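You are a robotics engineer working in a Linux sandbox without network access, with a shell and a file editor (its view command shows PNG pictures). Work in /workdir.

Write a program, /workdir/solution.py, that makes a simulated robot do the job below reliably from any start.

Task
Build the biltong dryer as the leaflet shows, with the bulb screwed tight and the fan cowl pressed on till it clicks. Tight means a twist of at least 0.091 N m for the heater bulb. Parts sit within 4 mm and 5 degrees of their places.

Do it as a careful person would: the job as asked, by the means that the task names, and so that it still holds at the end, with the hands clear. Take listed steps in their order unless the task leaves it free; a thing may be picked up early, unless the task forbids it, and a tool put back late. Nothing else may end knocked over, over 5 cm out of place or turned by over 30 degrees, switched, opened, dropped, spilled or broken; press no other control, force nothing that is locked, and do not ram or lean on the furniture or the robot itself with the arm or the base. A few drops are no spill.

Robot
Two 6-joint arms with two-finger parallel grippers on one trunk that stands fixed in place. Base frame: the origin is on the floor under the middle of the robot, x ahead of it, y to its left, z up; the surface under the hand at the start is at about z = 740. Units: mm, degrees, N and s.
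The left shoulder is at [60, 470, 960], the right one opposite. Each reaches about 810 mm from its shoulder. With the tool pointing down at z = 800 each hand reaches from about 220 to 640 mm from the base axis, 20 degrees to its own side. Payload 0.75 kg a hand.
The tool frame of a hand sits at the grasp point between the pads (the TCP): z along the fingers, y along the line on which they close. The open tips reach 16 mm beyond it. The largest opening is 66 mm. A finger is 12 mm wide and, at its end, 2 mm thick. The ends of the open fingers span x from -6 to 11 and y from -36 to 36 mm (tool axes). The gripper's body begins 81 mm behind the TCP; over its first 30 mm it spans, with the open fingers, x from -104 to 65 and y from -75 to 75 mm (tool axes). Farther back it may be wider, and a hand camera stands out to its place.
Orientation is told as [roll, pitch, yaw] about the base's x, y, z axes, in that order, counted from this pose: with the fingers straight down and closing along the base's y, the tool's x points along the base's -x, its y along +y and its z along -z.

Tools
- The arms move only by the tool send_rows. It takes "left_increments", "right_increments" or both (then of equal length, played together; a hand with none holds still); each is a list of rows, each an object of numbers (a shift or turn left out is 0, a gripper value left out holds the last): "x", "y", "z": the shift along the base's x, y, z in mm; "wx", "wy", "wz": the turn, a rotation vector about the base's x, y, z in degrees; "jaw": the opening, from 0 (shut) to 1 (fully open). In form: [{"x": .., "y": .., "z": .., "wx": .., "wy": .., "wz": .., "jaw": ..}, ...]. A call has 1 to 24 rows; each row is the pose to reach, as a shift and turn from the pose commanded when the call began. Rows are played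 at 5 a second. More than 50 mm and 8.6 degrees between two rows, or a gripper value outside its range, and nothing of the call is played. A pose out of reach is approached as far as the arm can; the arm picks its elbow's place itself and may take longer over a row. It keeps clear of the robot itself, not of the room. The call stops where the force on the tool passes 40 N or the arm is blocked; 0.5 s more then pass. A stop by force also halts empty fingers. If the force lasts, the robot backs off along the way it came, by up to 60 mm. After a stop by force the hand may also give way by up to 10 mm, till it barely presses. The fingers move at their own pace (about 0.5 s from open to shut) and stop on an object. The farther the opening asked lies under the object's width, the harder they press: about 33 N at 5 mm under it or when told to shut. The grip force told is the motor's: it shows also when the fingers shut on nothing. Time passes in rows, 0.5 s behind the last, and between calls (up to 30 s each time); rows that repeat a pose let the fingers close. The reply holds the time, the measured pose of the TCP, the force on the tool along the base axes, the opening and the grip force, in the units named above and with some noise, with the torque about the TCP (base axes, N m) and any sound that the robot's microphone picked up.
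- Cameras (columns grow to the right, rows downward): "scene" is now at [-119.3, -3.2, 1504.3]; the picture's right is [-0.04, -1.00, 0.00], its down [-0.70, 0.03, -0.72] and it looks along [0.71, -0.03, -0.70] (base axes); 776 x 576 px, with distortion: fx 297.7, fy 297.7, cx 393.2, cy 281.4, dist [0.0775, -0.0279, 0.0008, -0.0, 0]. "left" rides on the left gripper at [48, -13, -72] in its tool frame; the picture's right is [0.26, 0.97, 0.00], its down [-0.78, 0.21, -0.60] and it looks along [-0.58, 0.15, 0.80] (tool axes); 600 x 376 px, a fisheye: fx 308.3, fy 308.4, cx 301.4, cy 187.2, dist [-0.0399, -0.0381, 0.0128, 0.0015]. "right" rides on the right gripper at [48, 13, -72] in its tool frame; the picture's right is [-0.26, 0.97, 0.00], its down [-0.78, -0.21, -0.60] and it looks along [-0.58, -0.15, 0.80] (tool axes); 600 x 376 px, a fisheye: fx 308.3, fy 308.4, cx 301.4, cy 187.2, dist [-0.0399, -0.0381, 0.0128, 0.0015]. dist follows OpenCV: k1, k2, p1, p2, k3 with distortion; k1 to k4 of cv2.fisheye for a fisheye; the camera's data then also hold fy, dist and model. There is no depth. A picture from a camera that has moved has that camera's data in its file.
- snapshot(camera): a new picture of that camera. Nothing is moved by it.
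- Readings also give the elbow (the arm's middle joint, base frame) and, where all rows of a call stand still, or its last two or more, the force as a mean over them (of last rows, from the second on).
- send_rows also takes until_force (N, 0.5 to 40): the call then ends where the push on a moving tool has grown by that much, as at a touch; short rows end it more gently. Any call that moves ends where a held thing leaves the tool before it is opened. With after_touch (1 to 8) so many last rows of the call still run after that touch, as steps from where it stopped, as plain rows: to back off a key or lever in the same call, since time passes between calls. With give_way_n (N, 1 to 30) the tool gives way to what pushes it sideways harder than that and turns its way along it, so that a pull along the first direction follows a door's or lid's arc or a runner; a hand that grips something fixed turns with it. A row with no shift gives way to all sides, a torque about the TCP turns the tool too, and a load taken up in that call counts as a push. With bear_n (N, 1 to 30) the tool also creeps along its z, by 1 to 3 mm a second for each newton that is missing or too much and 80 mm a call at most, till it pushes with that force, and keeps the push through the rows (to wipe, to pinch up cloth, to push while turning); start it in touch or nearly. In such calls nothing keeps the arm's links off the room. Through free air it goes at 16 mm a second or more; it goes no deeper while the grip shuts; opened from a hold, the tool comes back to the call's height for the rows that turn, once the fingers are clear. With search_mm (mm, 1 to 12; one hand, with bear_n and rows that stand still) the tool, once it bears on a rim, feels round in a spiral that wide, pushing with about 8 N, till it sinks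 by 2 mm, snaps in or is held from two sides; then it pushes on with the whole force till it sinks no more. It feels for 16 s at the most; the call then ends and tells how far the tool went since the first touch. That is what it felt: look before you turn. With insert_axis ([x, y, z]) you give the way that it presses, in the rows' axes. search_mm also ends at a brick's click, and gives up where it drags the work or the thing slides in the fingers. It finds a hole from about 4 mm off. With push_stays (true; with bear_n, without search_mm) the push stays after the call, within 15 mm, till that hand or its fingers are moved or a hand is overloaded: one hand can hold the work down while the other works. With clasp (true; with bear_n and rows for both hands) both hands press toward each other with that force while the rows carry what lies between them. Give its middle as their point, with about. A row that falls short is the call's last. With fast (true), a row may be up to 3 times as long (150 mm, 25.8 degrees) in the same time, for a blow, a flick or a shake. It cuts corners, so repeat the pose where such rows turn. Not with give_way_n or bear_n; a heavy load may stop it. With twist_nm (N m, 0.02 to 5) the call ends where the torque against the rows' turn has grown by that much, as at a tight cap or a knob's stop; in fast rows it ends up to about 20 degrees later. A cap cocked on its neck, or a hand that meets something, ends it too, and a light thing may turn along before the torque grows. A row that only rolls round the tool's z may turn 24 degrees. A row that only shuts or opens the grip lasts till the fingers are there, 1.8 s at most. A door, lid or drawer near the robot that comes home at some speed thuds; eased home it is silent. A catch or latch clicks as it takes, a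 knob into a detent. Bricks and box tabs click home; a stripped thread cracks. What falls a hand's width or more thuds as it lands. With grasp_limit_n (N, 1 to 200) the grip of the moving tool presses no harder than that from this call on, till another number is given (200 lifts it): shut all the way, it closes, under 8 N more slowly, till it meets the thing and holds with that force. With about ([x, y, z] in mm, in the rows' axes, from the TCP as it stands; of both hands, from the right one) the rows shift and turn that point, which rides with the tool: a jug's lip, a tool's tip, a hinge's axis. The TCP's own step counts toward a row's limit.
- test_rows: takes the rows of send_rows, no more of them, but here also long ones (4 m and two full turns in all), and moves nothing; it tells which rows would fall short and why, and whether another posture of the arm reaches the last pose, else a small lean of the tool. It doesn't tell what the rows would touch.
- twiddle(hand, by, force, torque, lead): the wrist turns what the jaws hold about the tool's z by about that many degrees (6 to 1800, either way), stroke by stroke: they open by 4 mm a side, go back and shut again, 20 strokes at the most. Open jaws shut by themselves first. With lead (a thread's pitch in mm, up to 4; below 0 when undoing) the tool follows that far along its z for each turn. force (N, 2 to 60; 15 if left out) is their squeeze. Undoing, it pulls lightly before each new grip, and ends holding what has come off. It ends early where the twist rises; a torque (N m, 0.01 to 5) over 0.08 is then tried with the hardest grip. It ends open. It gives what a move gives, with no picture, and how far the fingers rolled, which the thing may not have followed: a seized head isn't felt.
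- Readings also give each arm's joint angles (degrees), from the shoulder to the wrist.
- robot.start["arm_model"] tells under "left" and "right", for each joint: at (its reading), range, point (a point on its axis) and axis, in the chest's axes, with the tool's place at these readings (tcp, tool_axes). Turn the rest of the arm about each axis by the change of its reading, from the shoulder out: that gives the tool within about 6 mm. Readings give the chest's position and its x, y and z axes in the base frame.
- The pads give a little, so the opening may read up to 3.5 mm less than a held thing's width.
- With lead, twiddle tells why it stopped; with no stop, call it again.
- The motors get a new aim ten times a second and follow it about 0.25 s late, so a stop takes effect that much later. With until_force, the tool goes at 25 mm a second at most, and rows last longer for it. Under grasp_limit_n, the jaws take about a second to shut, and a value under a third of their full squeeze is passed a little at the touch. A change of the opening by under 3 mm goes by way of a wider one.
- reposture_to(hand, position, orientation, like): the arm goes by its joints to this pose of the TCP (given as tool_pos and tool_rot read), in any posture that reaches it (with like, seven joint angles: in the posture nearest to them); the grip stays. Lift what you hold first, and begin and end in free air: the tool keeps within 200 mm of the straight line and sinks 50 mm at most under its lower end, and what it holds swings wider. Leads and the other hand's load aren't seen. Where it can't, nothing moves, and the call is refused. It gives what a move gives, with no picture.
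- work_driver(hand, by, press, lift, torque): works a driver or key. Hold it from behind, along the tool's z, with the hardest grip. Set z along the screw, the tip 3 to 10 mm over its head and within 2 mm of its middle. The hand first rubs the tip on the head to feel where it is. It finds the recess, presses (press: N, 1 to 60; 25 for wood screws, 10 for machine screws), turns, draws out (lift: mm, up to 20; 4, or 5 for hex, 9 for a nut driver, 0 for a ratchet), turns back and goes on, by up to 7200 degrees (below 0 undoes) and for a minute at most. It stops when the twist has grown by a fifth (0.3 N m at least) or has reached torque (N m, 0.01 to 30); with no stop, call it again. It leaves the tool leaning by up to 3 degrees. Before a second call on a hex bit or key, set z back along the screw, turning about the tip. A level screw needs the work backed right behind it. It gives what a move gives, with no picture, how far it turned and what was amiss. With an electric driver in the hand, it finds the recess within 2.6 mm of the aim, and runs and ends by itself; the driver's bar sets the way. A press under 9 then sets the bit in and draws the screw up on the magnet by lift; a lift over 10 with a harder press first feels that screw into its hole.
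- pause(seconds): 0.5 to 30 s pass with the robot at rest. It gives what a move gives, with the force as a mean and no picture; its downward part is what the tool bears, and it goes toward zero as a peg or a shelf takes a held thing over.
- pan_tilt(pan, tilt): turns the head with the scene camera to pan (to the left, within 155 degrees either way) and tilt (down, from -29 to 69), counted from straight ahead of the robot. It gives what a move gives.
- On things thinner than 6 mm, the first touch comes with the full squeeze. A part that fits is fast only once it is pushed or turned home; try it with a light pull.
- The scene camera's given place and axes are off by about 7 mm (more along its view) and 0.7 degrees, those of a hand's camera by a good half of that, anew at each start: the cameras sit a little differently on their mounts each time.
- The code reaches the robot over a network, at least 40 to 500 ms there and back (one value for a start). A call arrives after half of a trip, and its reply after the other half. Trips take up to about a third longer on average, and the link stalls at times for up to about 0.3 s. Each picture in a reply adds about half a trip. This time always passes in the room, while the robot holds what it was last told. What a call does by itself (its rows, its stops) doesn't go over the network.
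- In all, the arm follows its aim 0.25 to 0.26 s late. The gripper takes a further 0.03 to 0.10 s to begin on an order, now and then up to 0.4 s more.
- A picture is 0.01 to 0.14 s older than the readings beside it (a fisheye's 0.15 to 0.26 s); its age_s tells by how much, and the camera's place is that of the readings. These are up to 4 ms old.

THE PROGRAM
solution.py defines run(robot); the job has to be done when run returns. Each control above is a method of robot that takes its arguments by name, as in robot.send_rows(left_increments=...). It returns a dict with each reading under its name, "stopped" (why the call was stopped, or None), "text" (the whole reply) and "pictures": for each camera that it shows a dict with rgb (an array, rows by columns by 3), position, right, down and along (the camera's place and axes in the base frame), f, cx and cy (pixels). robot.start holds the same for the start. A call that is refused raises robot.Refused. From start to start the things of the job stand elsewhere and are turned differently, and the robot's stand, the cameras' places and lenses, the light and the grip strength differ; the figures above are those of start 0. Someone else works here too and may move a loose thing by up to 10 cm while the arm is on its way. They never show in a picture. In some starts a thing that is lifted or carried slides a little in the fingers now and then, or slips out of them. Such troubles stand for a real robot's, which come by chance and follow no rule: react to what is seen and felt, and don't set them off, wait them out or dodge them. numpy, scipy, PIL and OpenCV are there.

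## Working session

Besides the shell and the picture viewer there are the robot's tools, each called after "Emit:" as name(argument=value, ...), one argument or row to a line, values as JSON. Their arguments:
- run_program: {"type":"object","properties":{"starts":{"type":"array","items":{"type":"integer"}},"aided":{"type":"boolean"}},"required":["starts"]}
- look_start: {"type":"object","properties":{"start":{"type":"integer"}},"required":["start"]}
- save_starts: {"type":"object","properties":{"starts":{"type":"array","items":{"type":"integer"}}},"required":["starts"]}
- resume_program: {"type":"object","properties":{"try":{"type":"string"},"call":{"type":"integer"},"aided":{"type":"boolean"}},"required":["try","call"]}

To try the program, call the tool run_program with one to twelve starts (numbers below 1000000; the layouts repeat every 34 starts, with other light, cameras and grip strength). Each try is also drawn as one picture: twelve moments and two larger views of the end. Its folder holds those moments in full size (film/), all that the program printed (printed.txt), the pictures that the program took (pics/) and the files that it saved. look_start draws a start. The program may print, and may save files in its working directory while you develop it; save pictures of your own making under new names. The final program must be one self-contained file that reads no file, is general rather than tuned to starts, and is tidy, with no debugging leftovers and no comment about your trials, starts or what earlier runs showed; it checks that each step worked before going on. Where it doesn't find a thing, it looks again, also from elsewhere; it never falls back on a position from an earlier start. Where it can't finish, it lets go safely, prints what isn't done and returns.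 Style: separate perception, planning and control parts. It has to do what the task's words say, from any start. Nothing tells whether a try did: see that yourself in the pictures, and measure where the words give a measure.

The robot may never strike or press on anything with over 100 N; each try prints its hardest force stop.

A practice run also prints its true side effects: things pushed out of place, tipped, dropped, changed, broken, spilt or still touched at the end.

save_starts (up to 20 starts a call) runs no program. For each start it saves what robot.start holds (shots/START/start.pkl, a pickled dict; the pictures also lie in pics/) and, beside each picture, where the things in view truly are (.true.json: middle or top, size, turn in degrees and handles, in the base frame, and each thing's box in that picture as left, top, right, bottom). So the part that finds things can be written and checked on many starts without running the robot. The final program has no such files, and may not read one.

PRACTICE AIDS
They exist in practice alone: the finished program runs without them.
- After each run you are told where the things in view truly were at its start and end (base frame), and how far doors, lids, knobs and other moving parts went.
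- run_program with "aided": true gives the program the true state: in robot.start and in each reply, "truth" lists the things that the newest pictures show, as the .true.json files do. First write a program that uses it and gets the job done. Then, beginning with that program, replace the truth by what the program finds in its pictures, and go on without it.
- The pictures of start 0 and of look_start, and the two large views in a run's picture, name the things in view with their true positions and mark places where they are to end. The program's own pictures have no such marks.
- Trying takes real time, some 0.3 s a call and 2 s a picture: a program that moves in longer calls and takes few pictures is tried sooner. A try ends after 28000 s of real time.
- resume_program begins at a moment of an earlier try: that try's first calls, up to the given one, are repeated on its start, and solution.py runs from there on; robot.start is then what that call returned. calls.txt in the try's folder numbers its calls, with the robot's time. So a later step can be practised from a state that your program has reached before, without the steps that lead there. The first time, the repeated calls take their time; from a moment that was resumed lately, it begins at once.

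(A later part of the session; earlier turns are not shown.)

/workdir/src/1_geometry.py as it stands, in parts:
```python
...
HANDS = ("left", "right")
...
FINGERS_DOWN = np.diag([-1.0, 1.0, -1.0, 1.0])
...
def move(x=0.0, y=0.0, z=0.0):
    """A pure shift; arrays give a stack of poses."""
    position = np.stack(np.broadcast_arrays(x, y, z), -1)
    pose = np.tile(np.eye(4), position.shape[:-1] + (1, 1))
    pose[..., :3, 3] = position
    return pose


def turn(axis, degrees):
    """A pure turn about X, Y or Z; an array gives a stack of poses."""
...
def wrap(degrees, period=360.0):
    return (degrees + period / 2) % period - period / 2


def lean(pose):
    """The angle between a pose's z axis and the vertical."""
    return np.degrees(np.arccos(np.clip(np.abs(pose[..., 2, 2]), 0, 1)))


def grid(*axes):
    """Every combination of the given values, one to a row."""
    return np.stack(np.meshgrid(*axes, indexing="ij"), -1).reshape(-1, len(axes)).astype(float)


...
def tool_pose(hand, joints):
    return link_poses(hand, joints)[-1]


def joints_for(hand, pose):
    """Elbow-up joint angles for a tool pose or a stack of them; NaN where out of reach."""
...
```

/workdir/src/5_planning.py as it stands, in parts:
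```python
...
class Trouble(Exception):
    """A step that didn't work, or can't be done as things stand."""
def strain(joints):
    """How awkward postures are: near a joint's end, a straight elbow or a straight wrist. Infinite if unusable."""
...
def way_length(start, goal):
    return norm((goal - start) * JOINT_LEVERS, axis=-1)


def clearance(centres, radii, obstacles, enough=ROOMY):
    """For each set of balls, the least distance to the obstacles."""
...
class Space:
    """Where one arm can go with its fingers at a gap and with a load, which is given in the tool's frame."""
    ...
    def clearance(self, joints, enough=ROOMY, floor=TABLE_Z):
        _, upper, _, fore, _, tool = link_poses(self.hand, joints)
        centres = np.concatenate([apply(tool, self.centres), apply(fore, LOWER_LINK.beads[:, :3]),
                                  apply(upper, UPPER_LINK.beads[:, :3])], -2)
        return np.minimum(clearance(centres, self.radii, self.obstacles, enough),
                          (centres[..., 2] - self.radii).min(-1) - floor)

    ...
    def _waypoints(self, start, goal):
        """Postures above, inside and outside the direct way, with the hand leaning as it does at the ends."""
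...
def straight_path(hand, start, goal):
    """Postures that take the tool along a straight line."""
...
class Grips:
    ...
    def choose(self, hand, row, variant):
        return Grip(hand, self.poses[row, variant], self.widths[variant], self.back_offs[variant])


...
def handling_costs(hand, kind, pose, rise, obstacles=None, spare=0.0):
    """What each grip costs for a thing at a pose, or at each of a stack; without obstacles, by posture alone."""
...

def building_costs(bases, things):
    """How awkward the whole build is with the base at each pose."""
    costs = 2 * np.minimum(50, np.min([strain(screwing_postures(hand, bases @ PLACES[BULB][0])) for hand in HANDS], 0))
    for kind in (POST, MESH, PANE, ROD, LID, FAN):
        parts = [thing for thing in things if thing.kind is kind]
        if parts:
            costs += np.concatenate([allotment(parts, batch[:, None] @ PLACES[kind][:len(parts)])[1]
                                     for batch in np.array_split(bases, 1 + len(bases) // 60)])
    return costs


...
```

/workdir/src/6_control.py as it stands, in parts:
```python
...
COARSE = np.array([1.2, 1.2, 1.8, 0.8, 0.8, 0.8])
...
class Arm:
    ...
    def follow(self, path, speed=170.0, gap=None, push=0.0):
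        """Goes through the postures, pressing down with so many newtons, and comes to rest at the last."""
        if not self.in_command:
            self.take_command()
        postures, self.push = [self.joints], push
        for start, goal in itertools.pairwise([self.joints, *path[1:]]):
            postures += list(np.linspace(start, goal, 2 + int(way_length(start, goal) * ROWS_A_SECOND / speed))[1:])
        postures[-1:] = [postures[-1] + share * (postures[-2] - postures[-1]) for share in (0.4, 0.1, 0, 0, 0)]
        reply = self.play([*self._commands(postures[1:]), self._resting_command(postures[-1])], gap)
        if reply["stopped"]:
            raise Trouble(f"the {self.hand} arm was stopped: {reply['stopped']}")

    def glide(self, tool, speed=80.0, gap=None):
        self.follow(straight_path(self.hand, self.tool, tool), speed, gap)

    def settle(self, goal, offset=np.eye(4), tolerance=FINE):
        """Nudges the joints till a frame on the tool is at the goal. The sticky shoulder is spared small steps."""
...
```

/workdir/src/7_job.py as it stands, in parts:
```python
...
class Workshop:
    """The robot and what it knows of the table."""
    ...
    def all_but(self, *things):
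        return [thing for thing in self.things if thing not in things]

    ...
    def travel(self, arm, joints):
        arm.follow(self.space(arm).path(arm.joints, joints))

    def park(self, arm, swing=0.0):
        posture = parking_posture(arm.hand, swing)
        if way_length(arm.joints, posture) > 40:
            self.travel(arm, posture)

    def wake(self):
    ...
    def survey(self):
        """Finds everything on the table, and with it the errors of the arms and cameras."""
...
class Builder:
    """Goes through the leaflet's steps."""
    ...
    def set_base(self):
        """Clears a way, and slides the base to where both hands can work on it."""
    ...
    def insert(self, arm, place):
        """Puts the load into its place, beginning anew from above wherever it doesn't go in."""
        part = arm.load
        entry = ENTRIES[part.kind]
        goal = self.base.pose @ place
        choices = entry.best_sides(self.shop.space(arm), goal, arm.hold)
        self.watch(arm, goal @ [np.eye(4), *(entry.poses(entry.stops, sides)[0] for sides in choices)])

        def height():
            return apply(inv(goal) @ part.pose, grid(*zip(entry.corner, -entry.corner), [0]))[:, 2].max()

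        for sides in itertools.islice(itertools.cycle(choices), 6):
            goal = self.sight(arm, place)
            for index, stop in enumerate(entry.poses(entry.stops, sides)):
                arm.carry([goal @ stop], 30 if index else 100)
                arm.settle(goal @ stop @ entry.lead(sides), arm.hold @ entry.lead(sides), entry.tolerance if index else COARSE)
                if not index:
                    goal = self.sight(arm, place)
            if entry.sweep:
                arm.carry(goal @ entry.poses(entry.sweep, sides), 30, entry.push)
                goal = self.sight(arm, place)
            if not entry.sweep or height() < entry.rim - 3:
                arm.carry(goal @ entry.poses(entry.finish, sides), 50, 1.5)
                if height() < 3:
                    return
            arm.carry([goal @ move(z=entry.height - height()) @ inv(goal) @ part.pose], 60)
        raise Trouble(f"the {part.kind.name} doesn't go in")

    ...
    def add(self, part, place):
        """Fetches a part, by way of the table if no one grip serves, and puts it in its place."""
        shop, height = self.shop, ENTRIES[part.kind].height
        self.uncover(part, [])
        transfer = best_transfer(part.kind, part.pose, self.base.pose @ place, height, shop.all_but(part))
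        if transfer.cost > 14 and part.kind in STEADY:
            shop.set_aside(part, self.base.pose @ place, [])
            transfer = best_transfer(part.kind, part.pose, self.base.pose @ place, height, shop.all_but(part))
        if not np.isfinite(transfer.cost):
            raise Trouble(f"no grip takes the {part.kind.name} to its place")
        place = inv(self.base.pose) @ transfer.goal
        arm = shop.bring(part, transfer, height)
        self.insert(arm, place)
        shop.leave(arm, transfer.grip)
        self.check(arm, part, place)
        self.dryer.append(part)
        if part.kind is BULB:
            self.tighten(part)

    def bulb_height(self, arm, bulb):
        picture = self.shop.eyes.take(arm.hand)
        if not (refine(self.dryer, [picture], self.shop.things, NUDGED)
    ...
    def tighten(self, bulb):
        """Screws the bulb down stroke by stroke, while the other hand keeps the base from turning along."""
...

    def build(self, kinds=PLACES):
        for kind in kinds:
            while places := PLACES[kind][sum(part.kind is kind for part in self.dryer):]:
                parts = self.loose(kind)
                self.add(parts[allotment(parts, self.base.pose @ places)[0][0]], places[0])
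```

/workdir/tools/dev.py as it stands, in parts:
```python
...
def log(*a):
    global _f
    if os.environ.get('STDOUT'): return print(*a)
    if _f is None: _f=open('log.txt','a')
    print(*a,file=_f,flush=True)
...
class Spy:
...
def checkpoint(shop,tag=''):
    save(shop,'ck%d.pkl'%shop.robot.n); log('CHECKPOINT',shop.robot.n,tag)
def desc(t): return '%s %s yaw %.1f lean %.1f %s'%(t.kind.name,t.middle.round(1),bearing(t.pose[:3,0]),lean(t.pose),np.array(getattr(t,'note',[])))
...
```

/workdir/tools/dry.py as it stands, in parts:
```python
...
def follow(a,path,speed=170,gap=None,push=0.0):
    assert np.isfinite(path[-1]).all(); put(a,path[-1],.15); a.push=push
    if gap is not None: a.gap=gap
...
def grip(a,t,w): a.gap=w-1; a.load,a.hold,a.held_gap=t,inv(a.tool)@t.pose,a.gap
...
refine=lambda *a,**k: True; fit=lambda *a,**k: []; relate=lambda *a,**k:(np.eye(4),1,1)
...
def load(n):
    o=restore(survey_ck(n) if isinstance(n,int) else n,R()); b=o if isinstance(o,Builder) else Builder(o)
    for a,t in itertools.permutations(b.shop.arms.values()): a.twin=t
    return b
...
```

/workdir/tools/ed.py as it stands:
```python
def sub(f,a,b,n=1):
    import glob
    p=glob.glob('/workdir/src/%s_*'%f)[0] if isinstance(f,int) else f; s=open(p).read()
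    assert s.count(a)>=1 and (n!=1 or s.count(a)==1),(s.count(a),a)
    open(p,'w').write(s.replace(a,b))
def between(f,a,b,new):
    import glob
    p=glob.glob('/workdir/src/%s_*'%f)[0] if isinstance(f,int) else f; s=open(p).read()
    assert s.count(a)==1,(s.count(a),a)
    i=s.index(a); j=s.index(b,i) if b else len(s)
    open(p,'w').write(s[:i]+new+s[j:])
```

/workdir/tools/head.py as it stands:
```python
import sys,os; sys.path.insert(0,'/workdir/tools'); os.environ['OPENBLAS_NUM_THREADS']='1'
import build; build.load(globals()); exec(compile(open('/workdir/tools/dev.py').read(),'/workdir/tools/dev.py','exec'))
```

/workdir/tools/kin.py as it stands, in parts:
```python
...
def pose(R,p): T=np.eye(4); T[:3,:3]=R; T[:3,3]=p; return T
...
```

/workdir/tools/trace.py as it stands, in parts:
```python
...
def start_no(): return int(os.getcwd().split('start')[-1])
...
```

```bash
cd /workdir; cat > /tmp/a.py <<'E'
import sys; sys.argv=sys.argv[:1]; __name__='x'
exec(open('/workdir/tools/dry.py').read())
_p=Space.path
def path(s,a,b,margin=30.):
    try: return _p(s,a,b,margin)
    except Trouble:
        print([f.name for f in traceback.extract_stack()][-5:-1],a.round(),b.round(),s.clearance(np.array([a,b])),tool_pose(s.hand,np.array([a,b]))[:,:3,3].round().tolist())
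        w=s._waypoints(a,b); print(len(w),(s.clearance(w)>6).sum(),s.clearance(np.linspace(a,b,15)).round()); raise
Space.path=path
for n in ('034_start4/ck233.pkl',0,3,4):
    b=load(n)
    try:
        if isinstance(n,int): b.set_base()
        b.build()
    except Trouble: pass
E
python /tmp/a.py; grep -n "JOINT_LOW\|JOINT_HIGH" src/1_geometry.py; grep -n "def joints_for" -A28 src/1_geometry.py
```

```text
['set_aside', 'bring', 'bring', 'travel'] [ 42.  25. 121. -34.  65. 153.] [-15.  46.  82.  54.  43. -98.] [26.43 30.19] [[329.0, -368.0, 805.0], [627.0, -503.0, 789.0]]
120 91 [ 26.  17.   5.  -6. -21. -33. -41. -44. -43. -37. -27. -14.   0.  16.  30.]
['add', 'bring', 'bring', 'travel'] [  25.   22.  120. -145.   47.  -21.] [40. 59. 47. 90. 51. 78.] [15.73 14.89] [[576.0, -321.0, 946.0], [495.0, 98.0, 947.0]]
127 84 [ 16.   9.  -6. -13.  -8.   2. -11.   3.  -3.   7.  -4. -16. -14.  -4.  15.]
['add', 'bring', 'bring', 'travel'] [  23.   22.   85.  -18.   47. -145.] [ 57.  17.  92.  21.  47. 137.] [12.71 14.89] [[578.0, -296.0, 956.0], [298.0, -12.0, 959.0]]
125 107 [13. -7.  2. 12. 11. 24. 40. 55. 68. 63. 48. 36. 25. 18. 15.]
['build', 'add', 'tighten', 'travel'] [  7. -22. 109.   0.  93.   0.] [36. 55. 59. 47. 61. 40.] [80.   24.05] [[300.0, -440.0, 1074.0], [465.0, -17.0, 809.0]]
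109 93 [ 80.  80.  80.  80.  80.  80.  80.  80.  80.  58.  28.  -8. -13.   7.  24.]
28:JOINT_LOW = np.array([-175.0, -104.0, 2.0, -175.0, -105.0, -175.0])
29:JOINT_HIGH = np.array([175.0, 70.0, 178.0, 175.0, 126.0, 175.0])
117:def joints_for(hand, pose):
118-    """Elbow-up joint angles for a tool pose or a stack of them; NaN where out of reach."""
119-    wrist = pose[..., :3, 3] - pose[..., :3, 2] * HAND_LENGTH - SHOULDER[hand]
120-    cosine = (np.sum(wrist ** 2, -1) - UPPER_ARM ** 2 - FOREARM ** 2) / (2 * UPPER_ARM * FOREARM)
121-    bend = np.arccos(np.where(np.abs(cosine) <= 1, cosine, np.nan))
122-    pitch = np.arctan2(norm(wrist[..., :2], axis=-1), wrist[..., 2])
123-    pitch = pitch - np.arctan2(FOREARM * np.sin(bend), UPPER_ARM + FOREARM * cosine)
124-    waist, pitch, bend = bearing(wrist), np.degrees(pitch), np.degrees(bend)
125-    rest = turn(Y, -pitch - bend) @ turn(Z, -waist) @ pose
126-    roll = np.degrees(np.arctan2(rest[..., 1, 2], rest[..., 0, 2]))
127-    nod = np.degrees(np.arccos(np.clip(rest[..., 2, 2], -1, 1)))
128-    spin = np.degrees(np.arctan2(rest[..., 2, 1], -rest[..., 2, 0]))
129-    sign = -SIDE[hand]
130-    return np.stack([sign * waist, pitch - ELBOW_KINK, bend + ELBOW_KINK, sign * roll, nod, sign * spin], -1)
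131-
132-
133-def screws(pose):
134-    """How points move, as a twist about the base's origin, for a unit step along and about each axis."""
135-    axes = pose[:3, :3]
136-    spin = np.radians(axes)
137-    return np.block([[axes, np.cross(pose[:3, 3], spin.T).T], [np.zeros((3, 3)), spin]])
138-
139-
140-def joint_screws(hand, joints):
141-    """The same for a step of one degree in each joint."""
142-    sign = -SIDE[hand]
143-    axes = ((5, sign), (4, 1), (4, 1), (5, sign), (4, 1), (5, sign))
144-    return np.stack([way * screws(pose)[:, axis] for pose, (axis, way) in zip(link_poses(hand, joints), axes)], 1)
145-
```

```bash
cd /workdir; python - <<'E'
exec(open('/workdir/tools/ed.py').read())
between(5,'    def _waypoints(','def straight_path(','''    def _waypoints(self, ends, count):
        """Postures over both ends and round the way between them, with the hand leaning as it does at the ends."""
        chance, tools = np.random.default_rng(count), tool_pose(self.hand, ends)
        steps = np.array([25, 50, 90, 150, 220])[:, None]
        exits = np.concatenate([move(z=steps) @ tools, tools @ move(z=-steps)]).reshape(-1, 4, 4)
        share = np.clip(chance.uniform(-0.2, 1.2, (count, 1)), 0, 1)
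        poses = turn(Z, chance.normal(0, 90, count)) @ tools[share[:, 0].round().astype(int)]
        poses[:, :3, 3] = (tools[0, :3, 3] + share * (tools[1, :3, 3] - tools[0, :3, 3])
                           + chance.normal((-30, 0, 110), (90, 90, 70), (count, 3)))
        direct = ends[0] + share * (ends[1] - ends[0]) + chance.normal([0, -15, 0, 0, 0, 0], 12, (count, 6))
        joints = np.vstack([joints_for(self.hand, np.vstack([exits, poses])), direct[::3]])
        return joints[np.isfinite(strain(joints))]

    def path(self, start, goal):
        """Postures that lead from start to goal, well clear of things and with a load kept upright if that can be."""
        ends = np.array([start, goal])
        if not np.all((goal > JOINT_LOW + 1) & (goal < JOINT_HIGH - 1)):
            raise Trouble(f"the {self.hand} arm doesn't reach")
        end_room, end_ups = self.clearance(ends), tool_pose(self.hand, ends)[:, 2, :3]
        half_lean = np.degrees(np.arccos(np.clip(end_ups[0] @ end_ups[1], -1, 1))) / 2

        def free(joints):
            needed = np.minimum(margin, (end_room - 1.5 + margin / 200 * way_length(joints[:, None], ends)).min(1))
            upright = (tool_pose(self.hand, joints)[:, 2, :3] @ end_ups.T).max(1) > np.cos(np.radians(half_lean + sway))
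            return (self.clearance(joints, margin + 1) > needed) & (upright | (not self.loaded))

        def passable(a, b):
            joints = np.linspace(a, b, 3 + int(way_length(a, b) / 18))
            return free(joints[2::5]).all() and free(joints).all()

        for margin, sway, count in ((30, 20, 150), (18, 20, 300), (18, 40, 400), (6, 50, 600)):
            if passable(start, goal):
                return ends
            waypoints = self._waypoints(ends, count)
            nodes = np.vstack([ends, waypoints[free(waypoints)]])
            route = shortest_route(nodes, ROOMY - self.clearance(nodes), passable)
            if route:
                return nodes[route]
        raise Trouble(f"the {self.hand} arm finds no free way")


def shortest_route(nodes, tolls, passable):
    """The postures' numbers on a way from the first to the second. Only the legs of promising ways are tested."""
    lengths = way_length(nodes[:, None], nodes) ** 1.4 / 10 + tolls + 1
    passed = set()
    for _ in range(250):
        before = dijkstra(csr_matrix(lengths), indices=0, return_predecessors=True)[1]
        if before[1] < 0:
            break
        route = [1]
        while route[0]:
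            route.insert(0, before[route[0]])
        for a, b in set(itertools.pairwise(route)) - passed:
            if passable(nodes[a], nodes[b]):
                passed.add((a, b))
                lengths[a, b] /= 3
            else:
                lengths[a, b] = lengths[b, a] = 0
        if passed.issuperset(itertools.pairwise(route)):
            for index in range(len(route) - 2, 0, -1):
                if passable(nodes[route[index - 1]], nodes[route[index + 1]]):
                    del route[index]
            return route
    return None


''')
between(5,'        costs = taking.min(0) + leaving.min(0) + grips.costs','def best_transfer','''        wrist_turns = (joints_for(hand, goal @ grips.poses) - joints_for(hand, pose @ grips.poses)[:, None])[..., 3:]
        costs = taking[:, None] + leaving + grips.costs + np.nan_to_num(norm(wrist_turns, axis=-1) / 170) ** 2
        take, leave, variant = np.unravel_index(costs.argmin(), costs.shape)
        self.cost, self.grip = costs.min(), grips.choose(hand, take, variant)
        self.goal = goal @ grips.poses[leave, variant] @ inv(self.grip.pose)


''')
E
(python tools/dry.py 0 1 2 3 4 5 6 7 & python tools/dry.py 8 9 10 11 12 13 14 15; wait) 2>&1
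```

```text
8 16s cowl>0 dish>2 rod>0 @362,54,3 bulbR1 dishR7 dishL6 shieR1 postR0 postR1 postR1 !(no grip takes the post to its place) FAILED
0 18s cowl>0 @405,50,-178 bulbR1 dishL7 dishR7 shieR1 postR8 postR2 postR2 postR0 meshL6 meshL1 paneL8 !(no grip takes the notched pane to its place) FAILED
9 21s cowl>0 dish>1 shie>1 bulb>0 @378,103,82 bulbL0 dishR7 dishL5 shieL0 postR2 postR2 !(no grip takes the post to its place) FAILED
1 28s cowl>0 dish>0 rod>0 rod>5 @340,130,179 bulbL3 dishL6 dishL7 shieR2 postL2 postR3 postR4 postR1 meshL0 meshL0 paneL1 paneL4 rodL1 rodR7 rodL0 lidL0 fanR5 cowlL1
10 9s @383,65,1 !(the bulb can't be taken anywhere) FAILED
11 18s cowl>0 dish>0 @352,111,-175 bulbL0 dishL6 dishR9 shieR2 postL4 postR3 postR2 postR1 meshL1 meshL1 paneL5 !(no grip takes the notched pane to its place) FAILED
2 22s cowl>0 dish>1 rod>0 rod>1 @358,108,-178 bulbL1 dishL6 dishR7 !(the shield can't be taken anywhere) FAILED
12 14s cowl>0 dish>1 @392,24,-2 !(the bulb can't be taken anywhere) FAILED
3 13s cowl>0 @389,48,-1 bulbL1 rod>1 dishR6 dishR11 shieR1 postR1 postR2 postR2 !(no grip takes the post to its place) FAILED
13 22s cowl>0 dish>1 rod>1 @357,83,177 bulbR1 dishL6 dishR7 shieR1 postL5 postR2 postR2 postR0 meshL1 meshL0 paneL0 paneL2 rodL1 !(the rod can't be taken anywhere) FAILED
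4 30s dish>0 @367,49,-15 bulbR1 dishL5 rod>2 dishR7 shieR1 postR0 postR2 postR1 postR6 meshL0 meshL7 paneL4 paneL1 !(the rod can't be taken anywhere) FAILED
14 19s cowl>0 @360,20,174 bulbR1 dishR6 dishR7 !(the shield can't be taken anywhere) FAILED
5 22s cowl>0 rod>2 rod>1 @349,50,175 bulbR1 dishL8 dishR6 shieR1 postR4 postR2 postR2 postR1 meshL2 meshL0 paneL1 paneL2 rodL1 !(the rod can't be taken anywhere) FAILED
15 17s cowl>0 @356,106,174 bulbR2 rod>4 dishL7 dishR8 shieR2 postR7 !(the right arm finds no free way) FAILED
6 20s cowl>0 @363,51,171 bulbR1 rod>2 dishL7 dishR7 shieR1 postR5 postR2 postR2 postR1 meshL4 meshL0 paneL0 paneL2 !(the rod can't be taken anywhere) FAILED
7 18s cowl>1 dish>1 bulb>1 @396,75,-179 bulbR2 dishL8 dishR7 shieR1 postR11 !(the right arm finds no free way) FAILED
```

```bash
cd /workdir; cat > tools/why.py <<'E'
import sys; args=[a for a in sys.argv[1:] if a[0]!='-']; __name__='x'
exec(open('/workdir/tools/dry.py').read())
_a=Builder.add; L={}
def add(s,part,place): L.update(part=part,place=place); return _a(s,part,place)
Builder.add=add
def why(kind,pose,rise,obs,spare):
    g=GRIPS[kind]; tl=np.array([round(lean(p@FINGERS_DOWN)) for p in g.poses[0]])
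    for h in HANDS:
        c0=handling_costs(h,kind,pose,rise); c1=handling_costs(h,kind,pose,rise,obs,spare)
        if not np.isfinite(c0).any(): print('   ',h,'reach %d none'%norm((pose[:3,3]-SHOULDER[h])[:2])); continue
        bl=['%s:%d'%(o.kind.name,np.isfinite(handling_costs(h,kind,pose,rise,[o],spare)).sum()) for o in obs if np.isfinite(handling_costs(h,kind,pose,rise,[o],spare)).sum()<.7*np.isfinite(handling_costs(h,kind,pose,rise,[],spare)).sum()]
        print('   ',h,'reach %d'%norm((pose[:3,3]-SHOULDER[h])[:2]),'free %d min %.1f'%(np.isfinite(c0).sum(),c0.min()),'bare',np.isfinite(handling_costs(h,kind,pose,rise,[],spare)).sum(),'with %.1f'%c1.min(),'variants',np.flatnonzero(np.isfinite(c1).any(0)).tolist(),bl)
for n in args:
    b=load(int(n))
    try: b.set_base(); b.build()
    except Trouble as e:
        p=L['part']; print(n,e,desc(p)); obs=b.shop.all_but(p)
        why(p.kind,p.pose,GRIPS[p.kind].lift,obs,OPEN_TO_TAKE); print('  goal',(b.base.pose@L['place'])[:3,3].round()); why(p.kind,b.base.pose@L['place'],ENTRIES[p.kind].height,obs,OPEN_TO_LEAVE)
E
(python tools/why.py 0 2 3 4 5 6 >/tmp/1 & python tools/why.py 8 9 10 11 12 13 14 > /tmp/2; wait) 2>&1; cat /tmp/1 /tmp/2 | sed 's/  */ /g; s/, /,/g'
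```

```text
0 no grip takes the notched pane to its place notched pane [688.3 246.3 836.1] yaw -80.1 lean 0.1 []
 left reach 666 free 4 min 5.9 bare 4 with 5.9 variants [1,2,74,75] []
 right reach 952 none
 goal [408. -4. 771.]
 left reach 587 free 35 min 0.1 bare 20 with 2.8 variants [19,20,43,56] ['post:5','mesh panel:4']
 right reach 581 free 40 min 0.0 bare 24 with 1.0 variants [5,19,20,34,42,43,56] ['post:8','mesh panel:8']
2 the shield can't be taken anywhere shield [ 646.7 -175.4 772.7] yaw -0.5 lean 1.6 [0.7 0.95]
 left reach 872 none
 right reach 657 free 64 min 0.2 bare 53 with inf variants [] ['post:0','post:10','post:35']
 goal [358. 109. 770.]
 left reach 468 free 261 min 0.0 bare 247 with 0.0 variants [0,1,2,3,4,5,6,7,8,9,10,11,12,13] []
 right reach 651 free 62 min 0.1 bare 56 with 0.2 variants [0,1,2,3,4,5,9,10,11,12,13] []
3 no grip takes the post to its place post [ 592. -114.1 844.8] yaw 87.7 lean 0.1 []
 left reach 790 none
 right reach 640 free 26 min 0.1 bare 26 with 0.3 variants [0,1,2,3,4,5,6,12,13,14,15,16,17,18] []
 goal [481. 101. 748.]
 left reach 559 free 38 min 0.0 bare 38 with 0.0 variants [0,1,2,3,4,5,6,7,8,9,10,11,12,13,14,15,16,17,18] []
 right reach 709 free 9 min 1.6 bare 9 with inf variants [] ['post:0']
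4 the rod can't be taken anywhere rod [ 648. -199.4 744.5] yaw 94.9 lean 5.8 [0.65 0.88]
 left reach 890 none
 right reach 646 none
 goal [319. 63. 925.]
 left reach 482 free 56 min 0.0 bare 55 with 0.0 variants [0,1,2,3,4,5,6,7,8,9,10,11,14,15,16,17,18,19,20,21,22,23,24,27,28,29,30,31,32,33,34,35,36,37,38] []
 right reach 592 free 23 min 0.1 bare 23 with 0.2 variants [2,3,4,5,8,9,10,14,15,16,17,20,21,22,23,28,29,30,31,34,35,36,37] []
5 the rod can't be taken anywhere rod [ 237.8 -382.1 744.6] yaw 98.6 lean 4.2 [0.84 0.97]
 left reach 870 none
 right reach 198 free 44 min 0.0 bare 29 with inf variants [] ['platform:0']
 goal [350. 51. 924.]
 left reach 509 free 48 min 0.0 bare 47 with 0.0 variants [0,1,2,3,4,5,6,7,8,9,10,11,14,15,16,17,18,19,20,21,22,23,24,27,28,29,30,31,32,33,34,35,36,37,38] []
 right reach 595 free 33 min 0.1 bare 32 with 0.2 variants [0,1,2,3,4,7,8,9,10,11,14,15,16,17,20,21,22,23,24,27,28,29,30,31,34,35,36,37,38] []
6 the rod can't be taken anywhere rod [597.1 140.6 744.7] yaw 22.8 lean 3.7 [0.85 0.94]
 left reach 630 free 20 min 1.2 bare 16 with inf variants [] ['base:11','post:0','mesh panel:1','notched pane:1','dish:10']
 right reach 812 none
 goal [413. 45. 925.]
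 left reach 552 free 40 min 0.0 bare 39 with 0.0 variants [0,1,2,3,4,5,6,7,8,9,10,11,14,15,16,17,18,19,20,21,22,23,24,27,28,29,30,31,32,33,34,35,36,37,38] []
 right reach 624 free 28 min 0.2 bare 27 with 0.5 variants [0,1,2,3,4,8,9,10,11,14,15,16,21,22,23,24,27,28,29,30,35,36,37,38] []
8 no grip takes the post to its place post [ 569.2 -134. 844.8] yaw 78.1 lean 0.1 []
 left reach 790 none
 right reach 610 free 32 min 0.0 bare 32 with 0.0 variants [0,1,2,3,4,5,6,7,11,12,13,14,15,16,17,18] []
 goal [450. 115. 748.]
 left reach 527 free 40 min 0.0 bare 40 with 0.0 variants [0,1,2,3,4,5,6,7,8,9,10,11,12,13,14,15,16,17,18] []
 right reach 702 free 10 min 1.5 bare 10 with inf variants [] ['post:0']
9 no grip takes the post to its place post [ 648. -116.9 844.9] yaw 98.2 lean 0.1 []
 left reach 830 none
 right reach 686 free 12 min 0.2 bare 12 with 0.2 variants [0,1,2,3,4,5,13,14,15,16,17,18] []
 goal [445. 186. 748.]
 left reach 477 free 51 min 0.0 bare 51 with 0.0 variants [0,1,2,3,4,5,6,7,8,9,10,11,12,13,14,15,16,17] []
 right reach 760 free 4 min 4.2 bare 4 with inf variants [] ['post:0']
10 the bulb can't be taken anywhere bulb [686.9 107.4 766.3] yaw -0.4 lean 0.4 [0.74 0.97]
 left reach 724 none
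 right reach 852 none
 goal [383. 65. 779.]
 left reach 518 free 205 min 0.0 bare 205 with 0.0 variants [0,1,2,3,4,5,6,7,8,9,10,11,12] []
 right reach 625 free 81 min 0.2 bare 81 with 0.2 variants [0,1,2,3,4,7,8,9,10,11] []
11 no grip takes the notched pane to its place notched pane [682.7 395.3 836.1] yaw -77.1 lean 0.0 []
 left reach 627 free 2 min 8.3 bare 0 with inf variants [] []
 right reach 1066 none
 goal [356. 57. 771.]
 left reach 508 free 66 min 0.0 bare 47 with 0.0 variants [5,6,7,8,11,19,20,21,22,23,26,27,28,34,35,36,40,41,42,43,49,50,53,54,55,56,65,68,69,70] ['post:31','mesh panel:31']
 right reach 604 free 27 min 0.3 bare 15 with 4.1 variants [19,43] ['post:3','mesh panel:2']
12 the bulb can't be taken anywhere bulb [ 657.5 -239.8 766.1] yaw -2.1 lean 0.6 [0.69 0.97]
 left reach 927 none
 right reach 640 free 60 min 0.4 bare 51 with inf variants [] ['post:29','post:4','post:5']
 goal [392. 24. 779.]
 left reach 555 free 174 min 0.0 bare 174 with 0.0 variants [0,1,2,3,4,5,6,7,8,9,10,11,12] []
 right reach 595 free 114 min 0.0 bare 114 with 0.0 variants [0,1,2,3,4,5,7,8,9,10,11,12] []
13 the rod can't be taken anywhere rod [607.1 -11.1 745.2] yaw 99.8 lean 9.9 [0.88 0.96]
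 left reach 729 none
 right reach 714 none
 goal [357. 83. 925.]
 left reach 487 free 52 min 0.0 bare 51 with 0.0 variants [0,1,2,3,4,5,6,7,8,9,10,11,14,15,16,17,18,19,20,21,22,23,24,27,28,29,30,31,32,33,34,35,36,37,38] []
 right reach 628 free 27 min 0.2 bare 26 with 0.6 variants [0,1,2,3,8,9,10,11,14,15,16,21,22,23,24,27,28,29,30,35,36,37,38] []
14 the shield can't be taken anywhere shield [ 628.5 -208.5 773.4] yaw -1.1 lean 1.4 [0.73 0.92]
 left reach 885 none
 right reach 626 free 96 min 0.0 bare 82 with inf variants [] ['post:45','post:5','post:15']
 goal [361. 20. 771.]
 left reach 540 free 210 min 0.0 bare 199 with 0.0 variants [0,1,2,3,4,5,6,7,8,9,10,11,12,13] []
 right reach 575 free 171 min 0.0 bare 162 with 0.0 variants [0,1,2,3,4,5,6,7,8,9,10,11,12,13] []
```

```bash
cd /workdir; grep -n "HAND_LENGTH =\|UPPER_ARM,\|ELBOW_KINK =" src/1_geometry.py; python -c "
import json,glob
f=sorted(glob.glob('shots/0/pics/*scene*.true.json'))[0]; d=json.load(open(f)); d=d if isinstance(d,list) else d.get('things',d); print([t['name'] for t in d])"
python - <<'E'
exec(open('/workdir/tools/ed.py').read())
sub(7,'''        if part.kind is BULB:
            self.tighten(part)
''','''        if part.kind is BULB:
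            self.tighten(part)
        if part.kind is COWL:
            self.snap_on(part)
''')
sub(7,'''    def build(''','''    def snap_on(self, cowl):
        """Presses on two sides of the cowl's top till it clicks."""
        shop = self.shop
        hand, posture = pressing_plan(cowl.pose, shop.all_but(cowl))
        arm, spot = shop.arms[hand], inv(cowl.pose) @ tool_pose(hand, posture)
        shop.park(arm.twin)
        shop.travel(arm, joints_for(hand, move(z=25) @ cowl.pose @ spot))
        refine([cowl], [shop.eyes.take(hand)], shop.things, NUDGED)
        arm.glide(move(z=8) @ cowl.pose @ spot, gap=45)
        arm.settle(move(z=8) @ cowl.pose @ spot, tolerance=COARSE)
        arm.glide(cowl.pose @ spot, 30)
        clicked = arm.press(cowl.pose @ spot)
        arm.glide(move(z=35) @ arm.tool)

    def build(''')
sub(7,"if height() < 3:","if height() < (9 if part.kind is COWL else 3):")
sub(5,'''def building_costs(''','''def pressing_plan(cowl, obstacles):
    """The hand and posture with which to press two fingertips on the cowl's top."""
    yaw, tilt = grid(range(0, 360, 15), range(-40, 41, 10)).T
    tools = cowl @ move(z=COWL.height) @ turn(Z, yaw) @ FINGERS_DOWN @ turn(Y, tilt) @ move(-4, 0, -17)
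    choices = []
    for hand in HANDS:
        joints = joints_for(hand, np.stack([tools, move(z=40) @ tools]))
        costs = strain(joints).max(0) + (tilt / 25) ** 2 + np.abs(wrap(yaw, 90)) / 15 + joints[0, :, 1] / 20
        costs[~(Space(hand, obstacles, 45).clearance(np.nan_to_num(joints[0])) > 10) | np.isnan(costs)] = np.inf
        choices.append((costs.min(), hand, joints[0, costs.argmin()]))
    return min(choices, key=lambda choice: choice[0])[1:]


def building_costs(''')
sub(6,'''            raise Trouble(f"the {self.hand} arm was stopped: {reply['stopped']}")
''','''            raise Trouble(f"the {self.hand} arm was stopped: {reply['stopped']}")
        return reply
''')
open('/workdir/src/6_control.py','a').write('''
    def press(self, tool):
        """Presses down harder and harder, and eases off again. Returns whether a click was heard."""
        posture, clicked = joints_for(self.hand, tool), False
        for push in (4, 10, 16, 22, 28, 33, 37):
            clicked = "click" in self.follow([self.joints, posture], push=push)["text"]
            if clicked:
                break
        self.follow([self.joints, posture], push=push / 2)
        return clicked
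''')
E
python tools/dry.py 1
cat > solution.py <<'E'
exec(open('/workdir/tools/head.py').read()); exec(open('/workdir/tools/trace.py').read())
@guarded
def run(robot):
    shop=Workshop(Spy(robot)); shop.wake(); shop.survey(); checkpoint(shop,'survey')
    for t in shop.things: log('FOUND',desc(t))
    if start_no()==1:
        b=Builder(shop); b.set_base(); b.build()
E
```

```text
27:UPPER_ARM, FOREARM, HAND_LENGTH, ELBOW_KINK = 305.86, 300.0, 199.76, 11.23
['dryer base', 'corner post', 'corner post', 'corner post', 'corner post', 'notched pane', 'mesh panel', 'notched pane', 'mesh panel', 'hanging rod', 'hanging rod', 'hanging rod', 'bulb shield', 'drip dish', 'drip dish', 'dryer lid']
1 25s cowl>0 dish>0 rod>0 rod>5 @340,130,179 bulbL3 dishL6 dishL7 shieR2 postL2 postR3 postR4 postR1 meshL0 meshL0 paneL1 paneL4 rodL1 rodR7 rodL0 lidL0 fanR5 cowlL1
```

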